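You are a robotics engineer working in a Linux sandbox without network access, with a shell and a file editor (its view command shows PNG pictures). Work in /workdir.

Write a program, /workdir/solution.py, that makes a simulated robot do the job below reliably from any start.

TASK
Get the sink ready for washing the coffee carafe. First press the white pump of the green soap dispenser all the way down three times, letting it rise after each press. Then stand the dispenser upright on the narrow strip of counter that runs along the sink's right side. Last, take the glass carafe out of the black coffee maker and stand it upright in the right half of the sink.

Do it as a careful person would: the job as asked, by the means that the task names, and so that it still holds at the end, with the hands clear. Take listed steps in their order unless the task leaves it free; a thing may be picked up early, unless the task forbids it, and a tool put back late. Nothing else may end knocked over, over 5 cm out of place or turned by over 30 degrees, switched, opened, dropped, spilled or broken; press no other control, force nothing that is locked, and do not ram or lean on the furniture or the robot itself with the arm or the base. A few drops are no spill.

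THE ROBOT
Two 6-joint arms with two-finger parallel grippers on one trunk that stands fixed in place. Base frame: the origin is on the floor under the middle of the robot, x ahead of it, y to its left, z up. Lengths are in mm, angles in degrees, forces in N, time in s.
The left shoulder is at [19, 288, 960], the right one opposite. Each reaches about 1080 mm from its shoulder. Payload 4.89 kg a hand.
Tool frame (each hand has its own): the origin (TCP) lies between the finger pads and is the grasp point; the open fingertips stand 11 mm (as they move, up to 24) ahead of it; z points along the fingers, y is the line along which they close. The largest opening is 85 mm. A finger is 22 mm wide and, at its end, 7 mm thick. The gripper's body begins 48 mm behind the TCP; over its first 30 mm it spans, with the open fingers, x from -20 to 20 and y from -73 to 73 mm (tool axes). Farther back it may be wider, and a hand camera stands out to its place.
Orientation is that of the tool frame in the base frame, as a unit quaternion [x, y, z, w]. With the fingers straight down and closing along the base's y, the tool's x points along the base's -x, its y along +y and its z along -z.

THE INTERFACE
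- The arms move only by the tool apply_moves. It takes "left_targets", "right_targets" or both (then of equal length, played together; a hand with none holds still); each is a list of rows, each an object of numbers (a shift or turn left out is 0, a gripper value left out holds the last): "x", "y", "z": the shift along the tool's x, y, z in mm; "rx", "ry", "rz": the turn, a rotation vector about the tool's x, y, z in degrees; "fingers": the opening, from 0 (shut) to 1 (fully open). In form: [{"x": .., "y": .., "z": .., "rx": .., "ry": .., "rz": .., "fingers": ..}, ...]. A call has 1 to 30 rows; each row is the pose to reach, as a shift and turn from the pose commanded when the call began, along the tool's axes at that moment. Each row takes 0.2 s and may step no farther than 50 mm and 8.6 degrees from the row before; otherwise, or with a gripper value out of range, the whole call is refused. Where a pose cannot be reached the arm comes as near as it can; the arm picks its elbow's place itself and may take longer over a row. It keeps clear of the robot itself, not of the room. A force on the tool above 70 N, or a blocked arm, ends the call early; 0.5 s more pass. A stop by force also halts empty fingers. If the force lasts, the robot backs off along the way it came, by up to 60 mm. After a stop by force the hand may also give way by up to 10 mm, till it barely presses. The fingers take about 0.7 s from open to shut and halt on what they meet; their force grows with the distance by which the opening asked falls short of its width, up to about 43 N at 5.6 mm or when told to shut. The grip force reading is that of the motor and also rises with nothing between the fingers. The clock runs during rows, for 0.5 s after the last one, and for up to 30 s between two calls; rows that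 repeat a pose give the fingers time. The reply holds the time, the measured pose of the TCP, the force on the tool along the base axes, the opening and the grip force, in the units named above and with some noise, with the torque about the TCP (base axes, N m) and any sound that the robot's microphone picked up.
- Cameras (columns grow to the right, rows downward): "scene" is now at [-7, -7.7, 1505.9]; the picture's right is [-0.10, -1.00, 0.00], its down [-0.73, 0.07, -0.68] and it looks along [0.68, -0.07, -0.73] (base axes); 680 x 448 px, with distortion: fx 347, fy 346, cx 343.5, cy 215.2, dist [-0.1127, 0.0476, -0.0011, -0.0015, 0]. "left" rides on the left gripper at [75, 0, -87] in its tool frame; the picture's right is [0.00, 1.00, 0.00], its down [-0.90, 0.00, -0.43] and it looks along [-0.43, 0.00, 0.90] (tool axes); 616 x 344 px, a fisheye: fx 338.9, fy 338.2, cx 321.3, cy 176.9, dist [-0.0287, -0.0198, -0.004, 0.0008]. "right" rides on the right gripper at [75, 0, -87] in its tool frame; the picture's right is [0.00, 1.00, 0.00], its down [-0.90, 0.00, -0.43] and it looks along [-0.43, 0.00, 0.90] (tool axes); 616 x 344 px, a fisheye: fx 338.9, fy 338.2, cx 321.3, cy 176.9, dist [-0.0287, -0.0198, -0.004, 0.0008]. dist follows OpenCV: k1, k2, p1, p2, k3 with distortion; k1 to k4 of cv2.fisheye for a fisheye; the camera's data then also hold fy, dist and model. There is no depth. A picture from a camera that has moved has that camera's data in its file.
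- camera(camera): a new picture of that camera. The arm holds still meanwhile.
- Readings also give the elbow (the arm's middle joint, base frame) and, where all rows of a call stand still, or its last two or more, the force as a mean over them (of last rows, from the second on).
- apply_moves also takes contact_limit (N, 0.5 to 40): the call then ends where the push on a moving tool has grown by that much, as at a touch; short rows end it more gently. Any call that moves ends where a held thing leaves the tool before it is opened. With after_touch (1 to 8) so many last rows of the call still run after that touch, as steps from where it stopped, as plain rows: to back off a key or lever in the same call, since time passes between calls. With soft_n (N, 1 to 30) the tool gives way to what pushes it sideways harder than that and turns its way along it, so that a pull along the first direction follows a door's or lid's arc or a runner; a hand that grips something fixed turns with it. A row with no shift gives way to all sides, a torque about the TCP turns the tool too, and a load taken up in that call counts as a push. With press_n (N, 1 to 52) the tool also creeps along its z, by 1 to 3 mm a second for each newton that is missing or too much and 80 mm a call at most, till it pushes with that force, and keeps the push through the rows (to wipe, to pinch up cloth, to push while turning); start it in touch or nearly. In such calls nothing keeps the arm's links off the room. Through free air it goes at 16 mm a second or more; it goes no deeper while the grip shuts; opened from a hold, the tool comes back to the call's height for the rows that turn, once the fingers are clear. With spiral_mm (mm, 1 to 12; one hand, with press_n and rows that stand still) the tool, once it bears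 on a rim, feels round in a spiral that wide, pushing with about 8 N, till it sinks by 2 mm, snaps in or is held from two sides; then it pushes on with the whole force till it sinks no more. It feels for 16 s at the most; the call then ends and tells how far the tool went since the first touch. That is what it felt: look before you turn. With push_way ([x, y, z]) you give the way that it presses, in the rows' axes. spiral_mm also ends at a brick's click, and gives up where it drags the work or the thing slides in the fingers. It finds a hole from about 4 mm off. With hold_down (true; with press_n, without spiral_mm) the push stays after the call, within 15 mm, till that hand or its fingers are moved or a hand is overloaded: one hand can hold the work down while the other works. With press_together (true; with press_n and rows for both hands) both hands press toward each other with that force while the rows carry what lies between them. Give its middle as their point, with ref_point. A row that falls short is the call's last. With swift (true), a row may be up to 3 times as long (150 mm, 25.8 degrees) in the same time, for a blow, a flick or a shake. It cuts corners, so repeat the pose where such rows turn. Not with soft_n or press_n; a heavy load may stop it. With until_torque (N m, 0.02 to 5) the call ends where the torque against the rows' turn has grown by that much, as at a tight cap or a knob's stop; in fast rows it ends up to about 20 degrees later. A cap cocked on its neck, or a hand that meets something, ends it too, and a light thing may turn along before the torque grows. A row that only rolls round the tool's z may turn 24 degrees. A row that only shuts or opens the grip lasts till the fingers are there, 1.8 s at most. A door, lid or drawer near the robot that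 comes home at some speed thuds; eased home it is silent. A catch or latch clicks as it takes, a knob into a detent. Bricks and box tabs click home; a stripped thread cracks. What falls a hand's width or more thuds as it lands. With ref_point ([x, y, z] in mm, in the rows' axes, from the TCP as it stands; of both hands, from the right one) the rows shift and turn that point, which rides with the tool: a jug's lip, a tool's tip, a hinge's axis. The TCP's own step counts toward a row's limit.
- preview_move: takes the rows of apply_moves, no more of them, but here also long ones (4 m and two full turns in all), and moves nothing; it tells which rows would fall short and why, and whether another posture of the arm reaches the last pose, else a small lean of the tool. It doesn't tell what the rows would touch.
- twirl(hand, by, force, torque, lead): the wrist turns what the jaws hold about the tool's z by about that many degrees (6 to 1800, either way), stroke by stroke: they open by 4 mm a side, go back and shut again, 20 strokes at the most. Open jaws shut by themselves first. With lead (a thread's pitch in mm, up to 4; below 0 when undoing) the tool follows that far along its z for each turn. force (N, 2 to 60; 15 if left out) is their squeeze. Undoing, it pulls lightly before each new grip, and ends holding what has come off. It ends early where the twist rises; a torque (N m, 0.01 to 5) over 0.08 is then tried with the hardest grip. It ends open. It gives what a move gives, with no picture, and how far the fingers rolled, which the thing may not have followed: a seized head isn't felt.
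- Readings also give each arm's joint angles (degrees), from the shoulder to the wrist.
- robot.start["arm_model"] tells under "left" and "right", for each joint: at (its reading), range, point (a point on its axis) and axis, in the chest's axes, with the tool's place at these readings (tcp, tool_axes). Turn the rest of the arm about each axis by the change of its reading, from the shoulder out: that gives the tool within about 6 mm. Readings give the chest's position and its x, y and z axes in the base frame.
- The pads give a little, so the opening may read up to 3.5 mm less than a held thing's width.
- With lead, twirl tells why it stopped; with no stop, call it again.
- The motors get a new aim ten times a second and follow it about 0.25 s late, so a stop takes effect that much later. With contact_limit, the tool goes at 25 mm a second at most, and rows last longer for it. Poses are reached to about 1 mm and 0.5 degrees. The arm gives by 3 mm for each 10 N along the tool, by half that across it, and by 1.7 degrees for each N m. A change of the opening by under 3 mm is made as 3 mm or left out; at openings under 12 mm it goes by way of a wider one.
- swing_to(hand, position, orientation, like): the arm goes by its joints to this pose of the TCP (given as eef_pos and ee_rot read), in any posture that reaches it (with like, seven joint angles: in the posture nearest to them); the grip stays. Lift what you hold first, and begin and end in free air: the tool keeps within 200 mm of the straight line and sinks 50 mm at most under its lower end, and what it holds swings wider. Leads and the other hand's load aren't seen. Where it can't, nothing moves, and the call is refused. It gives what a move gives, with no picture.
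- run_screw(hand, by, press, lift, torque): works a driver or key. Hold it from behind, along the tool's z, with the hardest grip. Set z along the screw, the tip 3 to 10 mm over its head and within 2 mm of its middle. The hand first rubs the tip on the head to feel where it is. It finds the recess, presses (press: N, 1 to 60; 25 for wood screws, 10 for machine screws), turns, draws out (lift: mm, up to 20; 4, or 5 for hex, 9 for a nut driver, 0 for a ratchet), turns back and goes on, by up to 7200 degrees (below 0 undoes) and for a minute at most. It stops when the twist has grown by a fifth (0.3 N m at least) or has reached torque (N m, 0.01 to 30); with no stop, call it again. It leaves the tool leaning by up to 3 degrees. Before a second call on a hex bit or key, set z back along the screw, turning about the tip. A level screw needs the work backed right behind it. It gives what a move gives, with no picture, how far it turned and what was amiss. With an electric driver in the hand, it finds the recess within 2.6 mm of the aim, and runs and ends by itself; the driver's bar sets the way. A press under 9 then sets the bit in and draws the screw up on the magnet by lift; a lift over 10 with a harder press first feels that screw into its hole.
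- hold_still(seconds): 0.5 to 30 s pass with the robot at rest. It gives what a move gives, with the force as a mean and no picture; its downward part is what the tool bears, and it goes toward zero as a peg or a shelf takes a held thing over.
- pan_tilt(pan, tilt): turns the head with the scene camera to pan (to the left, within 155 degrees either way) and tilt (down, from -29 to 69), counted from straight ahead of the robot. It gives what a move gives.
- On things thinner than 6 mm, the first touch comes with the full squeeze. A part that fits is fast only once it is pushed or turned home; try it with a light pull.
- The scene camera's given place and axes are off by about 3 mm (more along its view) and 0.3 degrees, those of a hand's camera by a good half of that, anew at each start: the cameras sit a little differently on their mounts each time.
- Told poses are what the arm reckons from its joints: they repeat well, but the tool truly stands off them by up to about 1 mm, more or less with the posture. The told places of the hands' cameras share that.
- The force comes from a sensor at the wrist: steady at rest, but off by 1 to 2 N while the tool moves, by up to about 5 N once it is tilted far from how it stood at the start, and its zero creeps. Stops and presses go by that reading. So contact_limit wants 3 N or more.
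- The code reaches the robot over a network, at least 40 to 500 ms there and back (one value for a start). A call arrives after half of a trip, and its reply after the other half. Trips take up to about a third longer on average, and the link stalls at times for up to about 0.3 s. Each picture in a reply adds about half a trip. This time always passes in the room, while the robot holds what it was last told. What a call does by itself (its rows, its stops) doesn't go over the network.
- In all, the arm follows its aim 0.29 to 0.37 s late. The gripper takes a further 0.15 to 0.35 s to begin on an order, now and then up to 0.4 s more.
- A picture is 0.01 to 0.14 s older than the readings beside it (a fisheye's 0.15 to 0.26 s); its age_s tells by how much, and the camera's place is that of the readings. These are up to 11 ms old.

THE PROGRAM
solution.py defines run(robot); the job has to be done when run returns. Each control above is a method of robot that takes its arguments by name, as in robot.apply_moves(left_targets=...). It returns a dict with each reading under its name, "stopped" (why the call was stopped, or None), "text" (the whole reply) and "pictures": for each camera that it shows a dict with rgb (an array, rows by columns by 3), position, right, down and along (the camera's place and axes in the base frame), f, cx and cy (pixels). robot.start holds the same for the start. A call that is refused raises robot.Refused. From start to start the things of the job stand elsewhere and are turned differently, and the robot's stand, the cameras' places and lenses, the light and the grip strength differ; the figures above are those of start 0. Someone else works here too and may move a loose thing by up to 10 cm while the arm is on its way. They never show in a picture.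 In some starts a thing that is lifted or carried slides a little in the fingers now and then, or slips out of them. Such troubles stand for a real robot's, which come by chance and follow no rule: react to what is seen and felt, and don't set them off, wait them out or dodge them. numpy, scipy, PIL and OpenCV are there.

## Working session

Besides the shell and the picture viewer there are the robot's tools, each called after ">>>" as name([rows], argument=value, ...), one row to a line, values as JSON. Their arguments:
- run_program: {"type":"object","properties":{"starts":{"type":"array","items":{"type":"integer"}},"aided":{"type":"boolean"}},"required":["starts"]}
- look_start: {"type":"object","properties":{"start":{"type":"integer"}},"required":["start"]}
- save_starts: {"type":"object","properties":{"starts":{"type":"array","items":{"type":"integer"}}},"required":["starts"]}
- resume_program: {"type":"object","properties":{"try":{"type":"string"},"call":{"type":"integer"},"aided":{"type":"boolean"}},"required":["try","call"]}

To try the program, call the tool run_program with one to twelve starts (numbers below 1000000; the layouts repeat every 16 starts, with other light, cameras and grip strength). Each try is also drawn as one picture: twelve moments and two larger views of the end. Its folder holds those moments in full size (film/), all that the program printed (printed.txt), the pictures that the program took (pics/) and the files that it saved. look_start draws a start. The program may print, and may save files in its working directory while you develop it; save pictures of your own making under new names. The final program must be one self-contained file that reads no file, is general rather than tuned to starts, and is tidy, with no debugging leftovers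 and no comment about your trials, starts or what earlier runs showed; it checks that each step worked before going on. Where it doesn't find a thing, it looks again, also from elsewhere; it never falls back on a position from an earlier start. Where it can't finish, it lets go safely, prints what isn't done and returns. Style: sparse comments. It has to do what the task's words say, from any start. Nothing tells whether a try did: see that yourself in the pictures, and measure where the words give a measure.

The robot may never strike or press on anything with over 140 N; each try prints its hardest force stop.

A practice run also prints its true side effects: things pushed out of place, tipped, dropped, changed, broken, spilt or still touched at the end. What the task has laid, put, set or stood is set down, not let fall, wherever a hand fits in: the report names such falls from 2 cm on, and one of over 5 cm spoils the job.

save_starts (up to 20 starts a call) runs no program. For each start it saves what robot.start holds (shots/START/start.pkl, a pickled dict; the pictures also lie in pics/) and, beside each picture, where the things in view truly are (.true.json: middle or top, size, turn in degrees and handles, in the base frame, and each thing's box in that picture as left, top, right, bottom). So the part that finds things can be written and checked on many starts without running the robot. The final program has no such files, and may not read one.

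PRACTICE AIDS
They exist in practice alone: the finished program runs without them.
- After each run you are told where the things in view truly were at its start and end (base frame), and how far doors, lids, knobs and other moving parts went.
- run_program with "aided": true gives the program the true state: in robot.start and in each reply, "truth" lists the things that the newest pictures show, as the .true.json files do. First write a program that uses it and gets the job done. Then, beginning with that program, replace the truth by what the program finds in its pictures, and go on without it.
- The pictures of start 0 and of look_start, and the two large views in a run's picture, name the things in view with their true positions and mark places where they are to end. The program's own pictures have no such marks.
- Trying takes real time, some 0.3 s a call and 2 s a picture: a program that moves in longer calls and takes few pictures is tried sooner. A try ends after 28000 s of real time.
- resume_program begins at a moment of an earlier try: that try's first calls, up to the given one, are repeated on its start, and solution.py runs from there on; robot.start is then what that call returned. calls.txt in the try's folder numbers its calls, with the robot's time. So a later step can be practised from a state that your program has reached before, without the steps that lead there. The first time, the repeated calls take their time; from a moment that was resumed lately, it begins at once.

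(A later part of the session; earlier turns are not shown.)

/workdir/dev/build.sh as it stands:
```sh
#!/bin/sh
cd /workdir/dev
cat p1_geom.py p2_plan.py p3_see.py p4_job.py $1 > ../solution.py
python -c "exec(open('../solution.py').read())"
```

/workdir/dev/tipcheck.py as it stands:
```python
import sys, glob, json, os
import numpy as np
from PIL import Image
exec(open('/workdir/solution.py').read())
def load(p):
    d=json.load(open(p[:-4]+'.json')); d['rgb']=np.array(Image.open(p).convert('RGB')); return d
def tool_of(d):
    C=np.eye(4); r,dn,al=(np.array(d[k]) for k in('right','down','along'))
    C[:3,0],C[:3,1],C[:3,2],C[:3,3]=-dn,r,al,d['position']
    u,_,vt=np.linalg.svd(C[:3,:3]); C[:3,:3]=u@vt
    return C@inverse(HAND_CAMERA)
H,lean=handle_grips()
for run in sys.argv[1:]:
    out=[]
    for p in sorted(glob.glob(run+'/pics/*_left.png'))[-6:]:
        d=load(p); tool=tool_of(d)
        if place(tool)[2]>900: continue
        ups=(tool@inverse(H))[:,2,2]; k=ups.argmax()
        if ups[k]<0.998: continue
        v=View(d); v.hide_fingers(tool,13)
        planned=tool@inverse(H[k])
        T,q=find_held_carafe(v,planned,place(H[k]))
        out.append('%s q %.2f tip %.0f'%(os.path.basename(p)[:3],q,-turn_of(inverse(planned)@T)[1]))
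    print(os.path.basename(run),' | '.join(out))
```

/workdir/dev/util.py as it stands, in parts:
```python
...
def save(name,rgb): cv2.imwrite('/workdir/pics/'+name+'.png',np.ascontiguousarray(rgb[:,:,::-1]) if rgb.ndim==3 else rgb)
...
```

```bash
cd /workdir/runs; sed -n 34,80p 038_start502/calls.txt | tr '\n' ';'; echo; ls 038_start502/pics | grep png | tr '\n' ' '; echo; for d in 038_start*; do echo -n "$d: "; awk '{c=substr($4,1,1); if(c=="a")c="."; printf "%s", c}' $d/calls.txt; echo; done; cat ../dev/show.sh; cat ../dev/p5_debug.py
```

```text
34 64.3 s apply_moves;35 66.6 s apply_moves;36 69.2 s hold_still;37 69.3 s camera;38 71.5 s apply_moves;39 76.8 s apply_moves;40 76.9 s camera;41 81.2 s apply_moves;42 81.3 s camera;43 83.4 s apply_moves;44 87.0 s apply_moves;45 87.1 s camera;46 89.5 s apply_moves;47 90.9 s apply_moves;48 93.0 s apply_moves;49 97.2 s apply_moves;50 100.0 s apply_moves;51 100.1 s camera;52 100.8 s camera;53 105.0 s apply_moves;54 108.5 s apply_moves;55 108.6 s camera;56 109.5 s camera;57 114.1 s apply_moves;58 118.0 s apply_moves;59 118.1 s camera;60 119.0 s camera;61 122.8 s apply_moves;62 122.9 s camera;63 123.7 s camera;64 129.1 s apply_moves;65 129.2 s camera;66 130.0 s camera;67 134.8 s apply_moves;68 134.9 s camera;69 135.8 s camera;70 140.0 s apply_moves;71 140.1 s camera;72 141.0 s camera;73 146.7 s apply_moves;74 146.8 s camera;75 147.8 s camera;
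000_left.png 000_right.png 000_scene.png 004_scene.png 007_left.png 009_left.png 012_left.png 022_left.png 024_left.png 034_left.png 037_left.png 047_left.png 051_left.png 053_left.png 057_left.png 065_left.png 066_scene.png 070_left.png 071_scene.png 075_left.png 076_scene.png 078_left.png 079_scene.png 081_left.png 082_scene.png 084_left.png 085_scene.png 087_left.png 088_scene.png 090_left.png 091_scene.png 
038_start500: .c.c.c.c.......hc.c.......hc.c.......hc..c.c..c..h...h.h.h....c.c.c.c.....h....ch....c.c
038_start501: .c.c.c.c......hc.c......hc.c.....hc..c.c..c.h..h.h.h....c.c.c.c.....h....ch.h....c.c
038_start502: ..c.c.c.c......hc.c......hc.c......hc..c.c..c.....cc..cc..cc.cc.cc.cc.cc.cc
038_start503: .c.c.c.c.......hc.c.......hc.c.......hc..c.c..c.h....h.h.h....c.c.c.c.....h....c.h....c.c
038_start504: .c.c.c.c......hc.c......hc.c......hc..c.c..c.h...h.h....c.c.c.c.....h...c..c.h....c.c
038_start505: ..c.c.c.c......hc.c......hc.c......hc..c.c..c.h...h.h....c.c.c.c.....h....ch....c.c
038_start506: ..c.c.c.c......hc.c.....hc.c......hc..c.c..c.h...h.h.h....c.c.c.c.....h....ch.h....c.c
038_start507: ..c.c.c.c........hc.c.......hc.c........hc..c.c..c.h...h....c.c.c.c.....h....ch.h....c.c
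038_start508: ..c.c.c.c.......hc.c.......hc.c......hc..c.c..c..h...h.h....c.c.c.c.....h....ch....c.c
038_start509: .c.c.c.c........hc.c.......hc.c.......hc..c.c..c.h..h.h....c.c.c..c.h....h.h....c.c.c.c.....h....c.h....c.c
038_start510: .c.c.c.c........hc.c........hc.c.......hc..c.c..c.h..h.h....c.c.c.c.....h...c...c.h....c.c
038_start511: ..c.c.c.c.......hc.c.......hc.c.......hc..c.c..c.h...h.h....c.c.c.c.....h....c..c.h....c.c
#!/bin/sh
# show.sh RUN_DIR PATTERN : log from the pattern on, shortened
sed -n "/$2/,\$p" ../runs/$1/log.txt | sed -E 's/  +/ /g; s/STOP stopped in row [0-9]+ \(\w+ hand\): the force on the tool changed.*/TOUCH/; s/\[\[[-0-9., ]*\] yaw [-0-9.]* //; s/\.0\b//g' | grep -vE "^ ?(convey|picture|route|touch_down|\['stopped)" | cut -c1-170


import pickle, time, traceback
TXT, LOG, STATE = [], [], {}
def tilt_of(T): return np.degrees(np.arccos(np.clip(T[..., 2, 2], -1, 1)))
def say(*a): TXT.append(" ".join(map(str, a)))
def kpose(job, T):
    D = inverse(job.room.kitchen) @ T
    return f"{place(D)} yaw {yaw_of(D):.1f}"
def wrap(cls, name, after=None):
    f = getattr(cls, name)
    def g(self, *a, **k):
        STATE["d"] = STATE.get("d", 0) + 1
        t = time.process_time()
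        if cls is Job: STATE["tag"] = name; STATE["job"] = self
        try: r = f(self, *a, **k)
        finally: STATE["d"] -= 1
        say(" " * STATE["d"] + name, after(self, r, *a) if after else r, f"({time.process_time() - t:.1f}s)")
        return r
    setattr(cls, name, g)
def truth_of(name):
    t = STATE.get("truth", {}).get(name)
    return "" if t is None else f"[{t['centre']} yaw {t.get('yaw')} tilt {t.get('tilt')} {t.get('foot_top_z', t.get('now'))}]"
NAMES = {"dispenser": "soap dispenser", "carafe": "coffee carafe"}
def seen(job, r, thing, *a):
    return f"{thing.name} {r} " + ("" if thing.pose is None else f"{place(thing.pose)} {yaw_of(thing.pose):.0f} K {kpose(job, thing.pose)} {truth_of(NAMES[thing.name])}")
for n in ("locate", "still_there", "take", "shift", "glimpse", "release"): wrap(Job, n, seen)
wrap(Job, "touch_down"); wrap(Job, "unload"); wrap(Job, "deliver", lambda j, r, *a: kpose(j, r))
wrap(Job, "roll_upright")
wrap(Job, "survey", lambda j, r: f"K {place(j.room.kitchen)} {yaw_of(j.room.kitchen):.1f} M {kpose(j, j.room.machine)} mount {j.arm.mount_error}")
wrap(Job, "press"); wrap(Job, "pump"); wrap(Job, "convey")
def planned(j, r, thing, tried):
    if r is None: return None
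    g, goal, way = r
    m = lambda T: j.room.merit(j.arm.hand, [T[None]], thing.opening, ignore=[thing.name], enough=99)[0].round()
    T = eased([thing.way_out()[-1] @ g, *way], 10)
    gap, slack = j.room.clearance(j.arm.hand, T, thing.widths[1], thing.load(g), [thing.name])
    return f"lean {180 - tilt_of(g):.0f} at {place(g)} goal {kpose(j, goal)} merit {m(thing.pose @ g)} {m(goal @ g)} way gap {gap.min():.0f} slack {slack.min():.0f}"
wrap(Job, "plan", planned)
_fih = find_held_carafe
def find_held_carafe(*a):
    r = _fih(*a); say("      in hand q %.2f angle %.1f slide" % (r[1], -turn_of(inverse(a[1]) @ r[0])[1]), carry(inverse(r[0]) @ a[1], [a[2]])[0] - a[2], truth_of("coffee carafe")); return r
_fid = find_held_dispenser
def find_held_dispenser(*a):
    r = _fid(*a); say("      in hand q %.2f dispenser moved" % r[1], place(r[0]) - place(a[1]), "planned foot %.1f" % place(a[1])[2], truth_of("soap dispenser")); return r
wrap(Room, "route", lambda s, r, *a: None if r is None else len(r))
for c in (Dispenser, Carafe): wrap(c, "find", lambda s, r, *a: f"q {r[1]:.2f}")
_again = find_again
def find_again(*a):
    r = _again(*a); say("      again q %.2f shift %s" % (r[1], place(r[0]) - place(a[2]))); return r
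_fk, _fm = find_kitchen, find_machine
def find_kitchen(*a):
    r = _fk(*a); say("      kitchen q %.2f" % r[1]); return r
def find_machine(*a):
    r = _fm(*a); say("      machine q %.2f" % r[1]); return r
_view = Arm.view
def view(self, picture=None):
    v = _view(self, picture)
    LOG.append(dict(n=len(LOG), hand=self.hand, pic=v.picture, truth=STATE.get("last"), tool=self.tool, opening=self.opening, tag=STATE.get("tag", "start"), shift=self.tool[:3, :3] @ self.mount_error))
    say("      picture", len(LOG) - 1)
    return v
Arm.view = view
class Spy:
    def __init__(self, robot): self.r = robot; self.start = robot.start; self.Refused = robot.Refused; self.keys = set(); self.n = 0
    def __getattr__(self, name):
        def call(**k):
            r = getattr(self.r, name)(**k); self.n += 1
            STATE["last"] = r.get("truth")
            for t in r.get("truth") or []: STATE.setdefault("truth", {})[t["name"]] = t
            for key in r:
                if key not in self.keys: self.keys.add(key); STATE.setdefault("keys", []).append(key)
            if name in ("apply_moves", "hold_still"):
                h = "right" if "right_targets" in k else "left" if "left_targets" in k or "job" not in STATE else STATE["job"].arm.hand
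                extra = [l for l in r["text"].split("\n") if not l.startswith(("left", "right", "t:", "chest", "head", "stopped"))]
                job = STATE.get("job"); tr = ""
                if job and job.held: tr = truth_of(NAMES[job.held.name])
                if STATE.get("tag") in ("press", "still_there") and r[h + "_opening"] < 3: tr = truth_of("soap dispenser pump").split("None ")[-1]
                say(f"        #{self.n} t {r['t']} {h[0]} n{len(k.get(h + '_targets', []))} cl {k.get('contact_limit', '-')} at {np.array(r[h + '_eef_pos'])} F {np.array(r[h + '_force'])} o {r[h + '_opening']}", tr, ("STOP " + r["stopped"][:110]) if r["stopped"] else "", extra or "")
            return r
        return call
_run = run
def run(robot):
    np.set_printoptions(precision=1, suppress=True)
    try: _run(Spy(robot))
    except Exception: say(traceback.format_exc()); print(traceback.format_exc()[-600:])
    finally:
        say(STATE.get("keys"))
        open("log.txt", "w").write("\n".join(TXT) + "\n")
        pickle.dump(LOG, open("log.pkl", "wb"))
```

View /workdir/runs/038_start502/film.png

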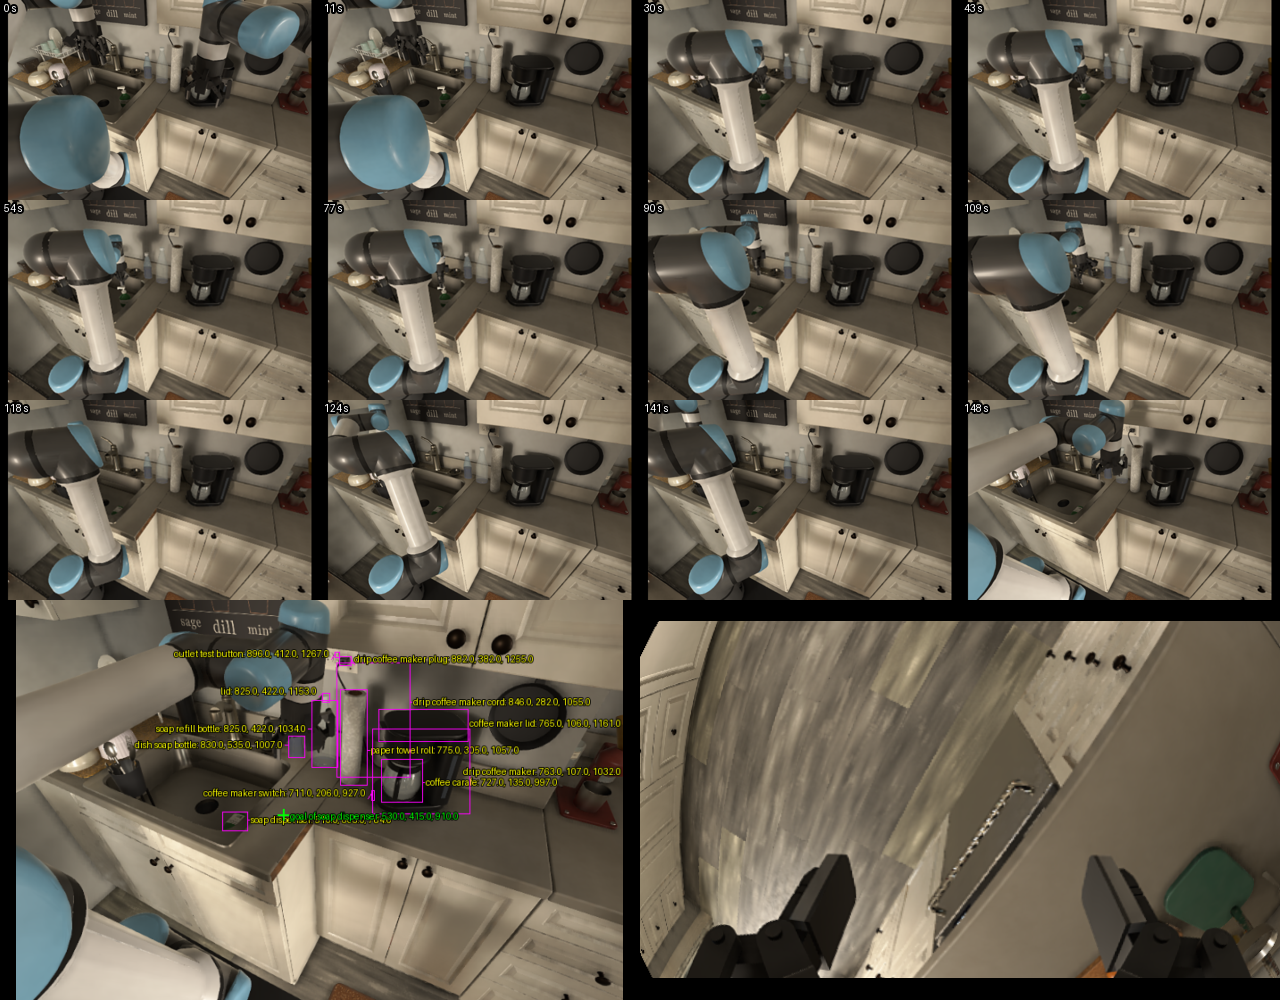

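```bash
cd /workdir/runs/038_start502; python - <<'E'
from PIL import Image, ImageDraw
names=['051_left','053_left','057_left','065_left','070_left','075_left']
sheet=Image.new('RGB',(616*2,344*3))
for i,n in enumerate(names):
    im=Image.open('pics/%s.png'%n).convert('RGB'); ImageDraw.Draw(im).text((3,3),n,fill=(255,255,0))
    sheet.paste(im,((i%2)*616,(i//2)*344))
sheet.save('/workdir/dev/s502.png')
E
cat pics/053_left.json; echo; cat pics/057_left.json; echo; cat /workdir/dev/slides.py; cat /workdir/dev/p6_inject.py
```

```text
{"position": [604.6, 681.5, 975.5], "right": [0.8547, 0.5192, 0.0018], "down": [0.4679, -0.7718, 0.4307], "along": [0.225, -0.3672, -0.9026], "f": 338.9, "cx": 321.3, "cy": 176.9, "fy": 338.2, "dist": [-0.0287, -0.0198, -0.004, 0.0008], "model": "fisheye", "age_s": 0.223}
{"position": [602.7, 681.7, 1029.0], "right": [0.8453, 0.5343, 0.0008], "down": [0.4799, -0.7598, 0.4388], "along": [0.235, -0.3705, -0.8986], "f": 338.9, "cx": 321.3, "cy": 176.9, "fy": 338.2, "dist": [-0.0287, -0.0198, -0.004, 0.0008], "model": "fisheye", "age_s": 0.221}
import glob,re
for f in sorted(glob.glob('/workdir/runs/*/log.txt')):
    L=open(f).read().split('\n')
    if any('!! inject' in l for l in L): continue
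    for name in ('dispenser','carafe'):
        out=[]; base=None
        for l in L:
            z=re.search(r'#(\d+) t\s+([\d.]+) .* at \[\s*(\S+)\s+(\S+)\s+(\S+?)\s*\].* o\s+([\d.]+)(?:.*tilt (\d+) \[([\d.]+), ([\d.]+)\])?',l)
            if z: last=z
            m=re.search(r'take '+name+r' True \[\s*\S+\s+\S+\s+([\d.]+)',l)
            if m: base=float(last[5])-float(m[1]); t0=float(last[2]); out.append('|')
            elif 'release' in l or 'deliver' in l: base=None
            elif z and base is not None:
                if z[8]: out.append((round(float(z[2])-t0),round(float(z[5])-float(z[8])-base),float(z[6]),int(z[7])))
                elif 'STOP' in l: out.append((round(float(z[2])-t0),round(float(z[5])-(910 if name=='dispenser' else 760)-base),float(z[6]),0))
        big=[o for o in out if o!='|' and (abs(o[1])>5 or o[3]>4)]
        if out: print(f.split('/')[-2], name, 'ok' if not big else out[:8])


TAB = np.array([[941.0, 96.0], [940.0, 81.0], [582.0, 716.0], [683.0, 736.0], [915.0, 67.0], [563.0, 704.0], [642.0, 620.0], [757.0, 750.0], [684.0, 665.0], [587.0, 651.0], [572.0, 681.0], [964.0, -22.0], [895.0, 71.0], [957.0, 4.0], [1022.0, 139.0], [931.0, 93.0]])
SCEN = dict(SCENARIOS)
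def once(cls, name, cond, before=None, after=None):
    f = getattr(cls, name); done = []
    def g(self, *a, **k):
        hit = not done and cond(self, *a)
        if hit:
            done.append(1); say("!! inject", name)
            if before: before(self, *a)
        r = f(self, *a, **k)
        if hit and after: r = after(self, r, *a)
        return r
    setattr(cls, name, g)
def offset(job, thing, dx, dy, yaw=0):
    d = job.room.kitchen[:3, :3] @ [dx, dy, 0]
    thing.settle(pose(d) @ thing.pose @ upright(0, 0, 0, yaw), True)
def throw(e): raise e
_run2 = run
def run(robot):
    c = [t for t in robot.start["truth"] if t["name"] == "soap dispenser"][0]["centre"][:2]
    for s in SCEN[int(norm(TAB - c).argmin())].split():
        if s == "swap": once(Job, "pump", lambda j: True, lambda j: throw(OutOfReach("test")))
        if s == "moved1": once(Job, "locate", lambda j, t: t.name == "dispenser", after=lambda j, r, t: offset(j, t, 40, 85, 40))
        if s == "moved2": once(Job, "plan", lambda j, t, _: t.name == "dispenser", lambda j, t, _: offset(j, t, 45, 30, 30))
        if s == "moved3": once(Job, "plan", lambda j, t, _: t.name == "carafe", lambda j, t, _: offset(j, t, -8, 8, -15))
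        if s == "miss": once(Job, "touch_down", lambda j, h: j.held.name == "dispenser", lambda j, h: j.arm.follow([pose(j.room.kitchen[:3, :3] @ [-90, -35, 0]) @ j.arm.tool], 10))
        if s == "blind": once(Job, "look_round", lambda j, *a: True, lambda j, *a: (STATE.update(hv=j.hand_views[:]), [v.hidden.fill(1) for v in j.hand_views + j.scene_views]))
        if s == "drop1":
            def d1(j, corners, step):
                a = j.arm; a.follow([raised(a.tool, 12)], 4); a.grip(a.opening + 3); a.grip(60); a.follow([corners[-1]], 5); a.grip(0)
            once(Job, "convey", lambda j, *a: j.held.name == "dispenser", d1)
        if s == "drop2":
            def d2(j, corners, step):
                a = j.arm; a.follow([pose(j.room.kitchen[:3, :3] @ [0, 0, -62]) @ a.tool], 4, contact_limit=4); a.grip(a.opening + 3); a.grip(45); a.follow([raised(a.tool, 70)], 5); a.grip(0)
            once(Job, "convey", lambda j, c, step: j.held.name == "carafe" and step == 25, d2)
        if s[:5] == "pivot":
            def weak(j, h, want=int(s[5:7]), o=float(s[8:] or 12.2)):
                a = j.arm; top = a.tool; t = np.radians(want)
                a.follow([a.at_height(h + (134 * np.sin(t) + 72 * np.cos(t) - 72 if want < 60 else 105))], 8)
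                for k in range(5):
                    a.send(np.array([a.tool]), o + 0.3 * k); a.send(np.array([a.tool]), 0)
                    if STATE["truth"]["coffee carafe"]["tilt"] >= want - 8 or a.opening < 4: break
                a.follow([top], 8)
            once(Job, "touch_down", lambda j, h: j.held.name == "carafe", weak)
        if s[:5] == "slide":
            once(Arm, "grip", lambda a, o: o == 0, lambda a, o, n=float(s[5:]): a.follow([raised(a.tool, n)], 4))
        if s == "block":
            def b(j, r, corners, step): return False
            once(Job, "convey", lambda j, c, step: j.held.name == "carafe" and step == 25, after=b)
        if s == "quit": once(Job, "convey", lambda j, c, step: j.held.name == "carafe" and step == 25, after=lambda j, r, *a: throw(Trouble("test")))
    _run2(robot)
```

View /workdir/dev/s502.png

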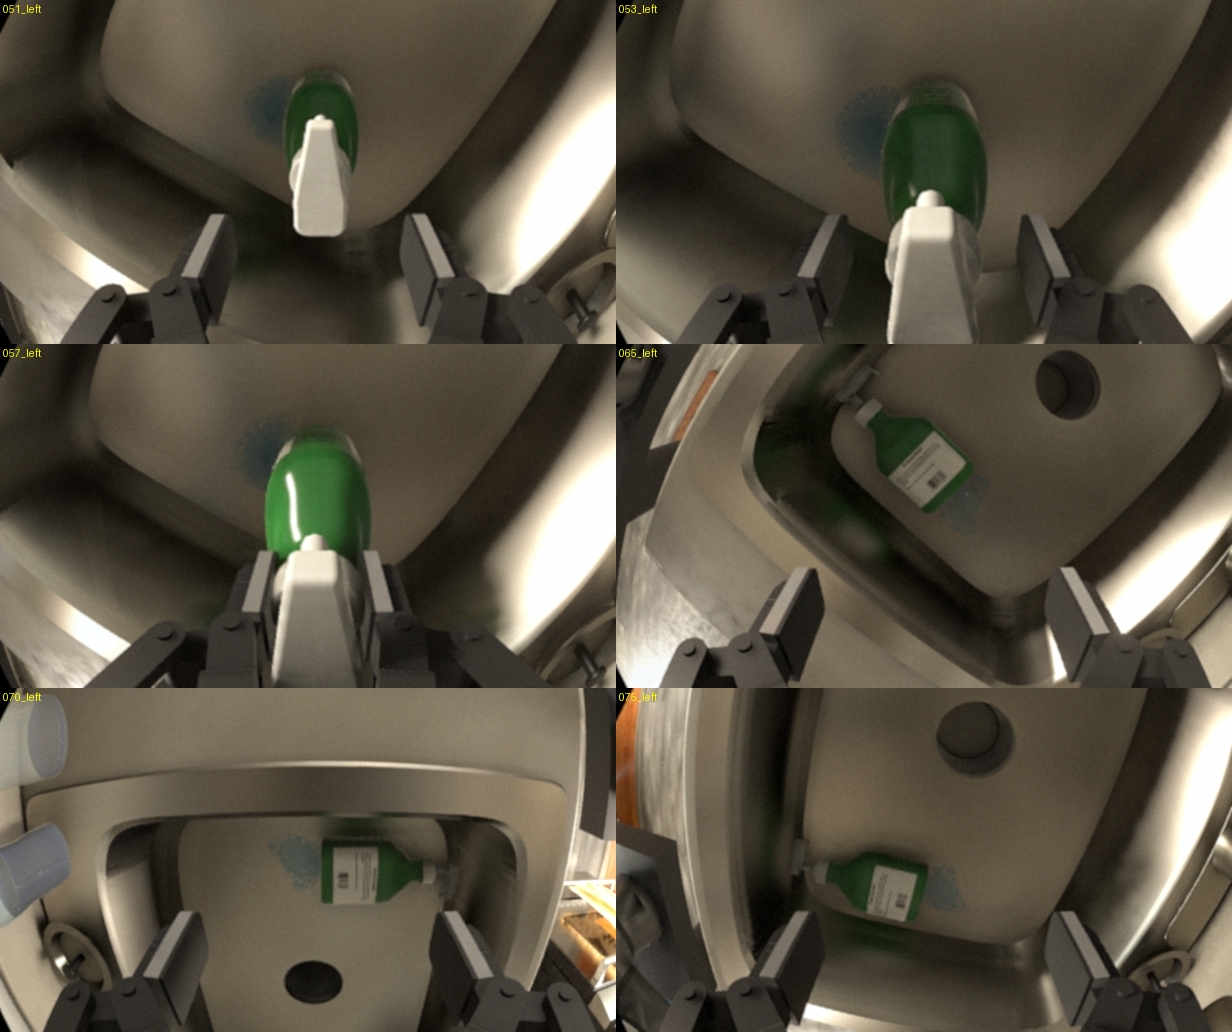

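```bash
cd /workdir/dev; cp ../solution.py final_v6.py; for p in p1_geom p2_plan p3_see p4_job; do cp $p.py $p.v6; done
python tipcheck.py ../runs/038_start50[49] ../runs/038_start51*; ./build.sh p5_debug.py
```

```text
038_start504 095 q 0.73 tip 18 | 099 q 0.73 tip 3
038_start509 124 q 0.82 tip 5
038_start510 103 q 0.89 tip 23 | 108 q 0.94 tip 2
038_start511 100 q 0.82 tip 10 | 104 q 0.85 tip 3
```

>>> run_program(starts=[502], aided=true)

```text
start 502: the program ran to its end; ended at 218 s after 94 calls; force stops 0; side effects: none; picture: runs/039_start502/film.png
truly, at the start (base frame, mm): soap dispenser pump middle [637.0, 628.0, 918.0], slid to -0.0 (shut 0.0, open 13.0); soap dispenser middle [642.0, 620.0, 828.0], turned -58.0 degrees; sink counter top [530.0, 415.0, 910.0], turned -90.0 degrees; coffee carafe middle [727.0, 135.0, 997.0], turned -177.0 degrees; kitchen sink top [590.0, 639.0, 760.0], turned -90.0 degrees; coffee maker lid middle [765.0, 106.0, 1161.0], turned to -0.0 degrees (shut 0.0, open 58.0); drip coffee maker middle [763.0, 107.0, 1032.0], turned -152.0 degrees
truly, at the end (base frame, mm): soap dispenser pump middle [626.0, 421.0, 1068.0], slid to -0.0 (shut 0.0, open 13.0); soap dispenser middle [629.0, 412.0, 978.0], turned -70.0 degrees; sink counter top [530.0, 415.0, 910.0], turned -90.0 degrees; coffee carafe middle [579.0, 655.0, 815.0], turned 119.0 degrees; kitchen sink top [590.0, 639.0, 760.0], turned -90.0 degrees; lid middle [825.0, 422.0, 1153.0], turned -75.0 degrees; lid middle [830.0, 535.0, 1096.0], turned -80.0 degrees; paper towel roll middle [775.0, 305.0, 1057.0], turned -90.0 degrees; drip coffee maker plug middle [882.0, 382.0, 1255.0], turned -90.0 degrees; outlet reset button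 middle [898.0, 412.0, 1243.0], slid to 3.0 (shut 0.0, open 3.0); outlet test button middle [896.0, 412.0, 1267.0], slid to -0.0 (shut 0.0, open 3.0); soap refill bottle middle [825.0, 422.0, 1034.0], turned -75.0 degrees; dish soap bottle middle [830.0, 535.0, 1007.0], turned -80.0 degrees; drip coffee maker cord middle [846.0, 282.0, 1055.0]; coffee maker lid middle [765.0, 106.0, 1161.0], turned to -0.0 degrees (shut 0.0, open 58.0); coffee maker switch middle [711.0, 206.0, 927.0], turned to -0.0 degrees (shut 0.0, open 14.0)
truly, parts that move: soap dispenser pump slides from 0 (shut) to 13 (open) mm: -0 at the start, -0 to 13 on the way, -0 at the end; coffee maker lid turns from 0 (shut) to 58 (open) degrees: -0 at the start, -0 to -0 on the way, -0 at the end; faucet lever turns from 0 (shut) to 28 (open) degrees: -0 at the start, -0 to -0 on the way, -0 at the end; coffee maker switch turns from 0 (shut) to 14 (open) degrees: -0 at the start, -0 to -0 on the way, -0 at the end; outlet test button slides from 0 (shut) to 3 (open) mm: -0 at the start, -0 to -0 on the way, -0 at the end; outlet reset button slides from 0 (shut) to 3 (open) mm: 3 at the start, 3 to 3 on the way, 3 at the end
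Done.
```

```bash
cd /workdir/dev; ./show.sh 039_start502 " plan " | head -32; cat probe5.py | head -50; cat util.py | head -60; cat lay2.py
```

```text
 plan lean 0 at [ -0. 0. 127.7] goal [100. -3. 910.] yaw 110 merit 73 58 way gap 26 slack 53 (1.2s)
 #39 t 78.9 l n16 cl - at [642.7 619.5 957.7] F [-0.3 0.3 0. ] o 64.3 
 again q 0.84 shift [ 1.1 -0.5 0. ]
 still_there dispenser True [643.5 618.9 760. ] 122 K [114.5 204.9 760. ] yaw 122.1 tilt 0 [760, 897]] (0.2s)
 #41 t 83.3 l n17 cl 6 at [643.8 619. 888. ] F [-0.2 0.2 -0.1] o 64.3 
 again q 0.55 shift [ 0.2 -0.1 0. ]
 still_there dispenser True [643.7 618.8 760. ] 123 K [114.7 204.9 760. ] yaw 123.2 tilt 0 [760, 897]] (0.2s)
 #43 t 85.6 l n3 cl - at [643.8 619. 888.1] F [-0.6 0. 0.1] o 30.7 
 take dispenser True [643.7 618.8 760. ] 123 K [114.7 204.9 760. ] yaw 123.2 tilt 0 [760, 897]] (1.0s)
 #44 t 89.2 l n14 cl 10 at [643.8 619.3 942.6] F [ 0.1 0.5 -3.4] o 30.7 tilt 1 [814, 952]] 
 in hand q 0.73 dispenser moved [-1.5 0.5 3.7] planned foot 814.9 tilt 1 [814, 952]]
 #46 t 94.4 l n21 cl - at [ 630.2 410.2 1092. ] F [ 0. 0.3 -3.1] o 30.7 tilt 0 [964, 1101]] 
 #47 t 95.5 l n0 cl - at [ 630.1 410.2 1092. ] F [ 0. 0.6 -2.9] o 30.7 tilt 0 [964, 1101]] 
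 #48 t 99 l n14 cl 4 at [ 629.1 409.7 1057.2] F [-0.1 -0.1 -2.8] o 30.7 tilt 0 [929, 1066]] 
 #49 t 101.7 l n13 cl 4 at [ 630.5 410.4 1038.3] F [-0.1 0.1 -2.5] o 30.7 tilt 0 [910, 1047]] TOUCH
 #50 t 103 l n3 cl - at [ 630.5 410.4 1038.4] F [-0.1 0.2 -3.3] o 30.7 tilt 0 [910, 1048]] 
 roll_upright 1037.6851128652752 (0.0s)
 #51 t 104.6 l n0 cl - at [ 630.5 410.4 1038.4] F [ 0. 0.1 -3.2] o 30.7 tilt 0 [910, 1048]] 
 #52 t 106 l n3 cl - at [ 630.5 410.4 1038.3] F [-0.4 0.3 -1.1] o 30.7 tilt 0 [910, 1047]] 
 #53 t 107.6 l n0 cl - at [ 630.5 410.4 1038.2] F [-0.3 0.3 -1. ] o 30.7 tilt 0 [910, 1047]] 
 #54 t 108.9 l n3 cl - at [ 630.4 410.5 1038.2] F [-0.8 0.4 2. ] o 30.7 tilt 0 [910, 1047]] 
 #55 t 110.5 l n0 cl - at [ 630.4 410.5 1038.2] F [-0.7 0.4 2. ] o 30.7 tilt 0 [910, 1047]] 
 unload True (0.0s)
 deliver [100. -3. 910.] yaw 110 (0.2s)
 #56 t 112.3 l n3 cl - at [ 630.3 410.5 1038.2] F [-0.1 0.1 -0.6] o 33.9 tilt 0 [910, 1047]] 
 #57 t 114.3 l n3 cl - at [ 630.3 410.5 1038.2] F [-0.1 0. -0.6] o 64 tilt 0 [910, 1047]] 
 #58 t 118.4 l n17 cl 10 at [ 630.1 410.4 1105.8] F [ 0. 0.2 -1.1] o 64 
 release dispenser None [629. 411. 910.] 110 K [100. -3. 910.] yaw 110 tilt 0 [910, 1047]] (0.0s)
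 #59 t 122.2 l n11 cl - at [ 616.6 459.2 1205.4] F [-0.1 0.6 -1. ] o 84.8 
 find q 0.91 (0.6s)
 locate dispenser None [629.3 411.5 910. ] 112 K [100.3 -2.7 910. ] yaw 112.2 tilt 0 [910, 1047]] (1.4s)
shift dispenser None [629.3 411.5 910. ] 112 K [100.3 -2.7 910. ] yaw 112.2 tilt 0 [910, 1047]] (3.8s)

def _run(robot):
    job = Job.__new__(Job); job.robot = robot; room = job.room = Room(); STATE["job"] = job
    arm = job.arm = Arm.__new__(Arm); arm.robot, arm.hand, arm.room = robot, "left", room
    arm.note(robot.start); arm.mount_error = np.array(MOUNT)
    room.kitchen = upright(774, -117, 0, -45)
    thing = job.held = job.carafe = Carafe(room)
    H, lean = handle_grips()
    goal = room.kitchen @ upright(120, 205, 760, 160)
    grip = H[apart(goal @ H, arm.tool)[1].argmin()]
    put = goal @ grip
    arm.follow([raised(put, 100)], 5)
    job.touch_down(place(put)[2])
    job.roll_upright(thing, grip, put)
    job.unload(place(put)[2])
    thing.settle(goal, False); job.release(thing)
from base import *
import json, pickle, glob, os
def truth(s):
    T={}
    for c in ['scene','left','right']:
        for t in json.load(open(f'/workdir/shots/{s}/pics/000_{c}.true.json'))['things']:
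            T.setdefault(t['name'],t)
    return T
def kframe(s):
    t=truth(s%16)['sink counter']
    return np.array([t['top'][0],t['top'][1],0.0]), t['yaw']+90
def k2b(s,P):
    o,a=kframe(s); return o+np.asarray(P,float)@turn(UP,a).T
def b2k(s,P):
    o,a=kframe(s); return (np.asarray(P,float)-o)@turn(UP,a)
def start(s): return pickle.load(open(f'/workdir/shots/{s}/start.pkl','rb'))
def loadpic(path):
    path=path.replace('.png','')
    p=json.load(open(path+'.json'))
    p['rgb']=cv2.imread(path+'.png')[:,:,::-1].copy()
    for k in ['position','right','down','along','dist']: p[k]=np.array(p[k],float)
    return p
def tok(s,p):
    o,a=kframe(s); R=turn(UP,a); q=dict(p)
    q['position']=(p['position']-o)@R
    for k in ['right','down','along']: q[k]=p[k]@R
    return q
def save(name,rgb): cv2.imwrite('/workdir/pics/'+name+'.png',np.ascontiguousarray(rgb[:,:,::-1]) if rgb.ndim==3 else rgb)
def grid(ims,n):
    h=max(i.shape[0] for i in ims); w=max(i.shape[1] for i in ims)
    ims=[np.pad(i,((0,h-i.shape[0]),(0,w-i.shape[1]),(0,0))) for i in ims]
    while len(ims)%n: ims.append(np.zeros_like(ims[0]))
    return np.vstack([np.hstack(ims[i:i+n]) for i in range(0,len(ims),n)])
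def plane(p,o,ax,ay,xr,yr,sc,g=10):
    xs=np.arange(xr[0],xr[1],1/sc); ys=np.arange(yr[1],yr[0],-1/sc)
    X,Y=np.meshgrid(xs,ys)
    uv=project(p,np.asarray(o)+X[...,None]*ax+Y[...,None]*ay).astype(np.float32)
    im=cv2.remap(p['rgb'],uv[...,0],uv[...,1],cv2.INTER_CUBIC)
    im=(255*(im/255.)**0.65).astype(np.uint8)
    if g:
      for x in range(int(np.ceil(xr[0]/g))*g,int(xr[1]),g):
        for y in range(int(np.ceil(yr[0]/g))*g,int(yr[1]),g):
            c=(int((x-xr[0])*sc),int((yr[1]-y)*sc))
            big=x%(5*g)==0 and y%(5*g)==0
            cv2.circle(im,c,2 if big else 0,(255,0,0) if big else (0,255,255),-1)
            if big and (x==0): cv2.putText(im,str(y),(2,c[1]),0,0.4,(255,255,0))
            if big and y-5*g<yr[0]: cv2.putText(im,str(x),(c[0],im.shape[0]-3),0,0.4,(255,255,0))
    return im
def tri(obs):
    A=np.zeros((3,3));b=np.zeros(3)
    for p,uv in obs:
        d=rays(p,uv)[0];M=np.eye(3)-np.outer(d,d);A+=M;b+=M@p['position']
    X=np.linalg.solve(A,b)
    return X,[float(np.linalg.norm(project(p,X)-uv).round(1)) for p,uv in obs]
import sys
from dev import *
from multiprocessing import Pool
HAND='left'; OTHER='right'
class FakeArm(Arm):
    hand=HAND
    def __init__(s): pass
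_r=Room.route; N=[]
def route(s,*a):
    r=_r(s,*a); N.append(int(r is not None)); return r
Room.route=route
def one(a):
    s,seed=a; rng=np.random.default_rng(seed); n=lambda x:rng.normal()*x*(seed>0)
    t=truth(s); room=Room(); room.kitchen=K=ktrue(s)@upright(n(3),n(3),0,n(.3)); room.machine=K@upright(219+n(3),-280+n(3),910,118+n(4))
    room.things[OTHER]=arm_balls(OTHER,pose((200,SIDE[OTHER]*620,1175))@leaning(SIDE[OTHER]*30,0),85)
    j=Job.__new__(Job); j.room=room; j.arm=FakeArm(); d=j.dispenser=Dispenser(room); c=j.carafe=Carafe(room)
    c.settle(K@upright(219+n(2),-279+n(2),942,183+n(2)),True)
    D=t['soap dispenser']; d.settle(upright(*D['centre'][:2],760,D['yaw']+180),True)
    touches,lean=pump_touches()
    on_top = pose(place(raised(d.pose, PUMP_TOP))) @ touches
    path = [raised(on_top, -16), raised(on_top, HOVER), backed(raised(on_top, HOVER), 50)]
    merit = room.merit(HAND, path, 0, ignore=[d.name]); k=np.where(merit>0,merit-0.25*lean,-np.inf).argmax()
    j.arm.tool=path[-1][k]; res=[s,seed]
    try:
        for th in (d,c):
            N.clear()
            g,goal,way=j.plan(th,[]); T=eased([th.way_out()[-1]@g,*way],10)
            gap,slack=room.clearance(HAND,T,th.widths[1],th.load(g),[th.name])
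            res+=[th.name[:4],round(180-tilt_of(g)),'tip',round(carry(g,[[11,0,fingertip(30)],[-11,0,fingertip(30)]])[:,2].min()),place(inverse(K)@goal)[:2].round(),round(yaw_of(inverse(K)@goal)),'take',round(room.merit(HAND,[(th.pose@g)[None]],th.opening,ignore=[th.name])[0]),'put',round(room.merit(HAND,[(goal@g)[None]],th.opening,ignore=[th.name])[0]),'way',round(gap.min()),round(slack.min()),''.join(map(str,N))]
            th.settle(goal,True); j.arm.tool=backed(goal@g,70)
    except Trouble as t: res+=['FAIL',str(t)]
    return res
with Pool(2) as p:
    for r in p.map(one,[(s,k) for s in eval(sys.argv[1]) for k in range(int(sys.argv[2]))]): print(*r)
```

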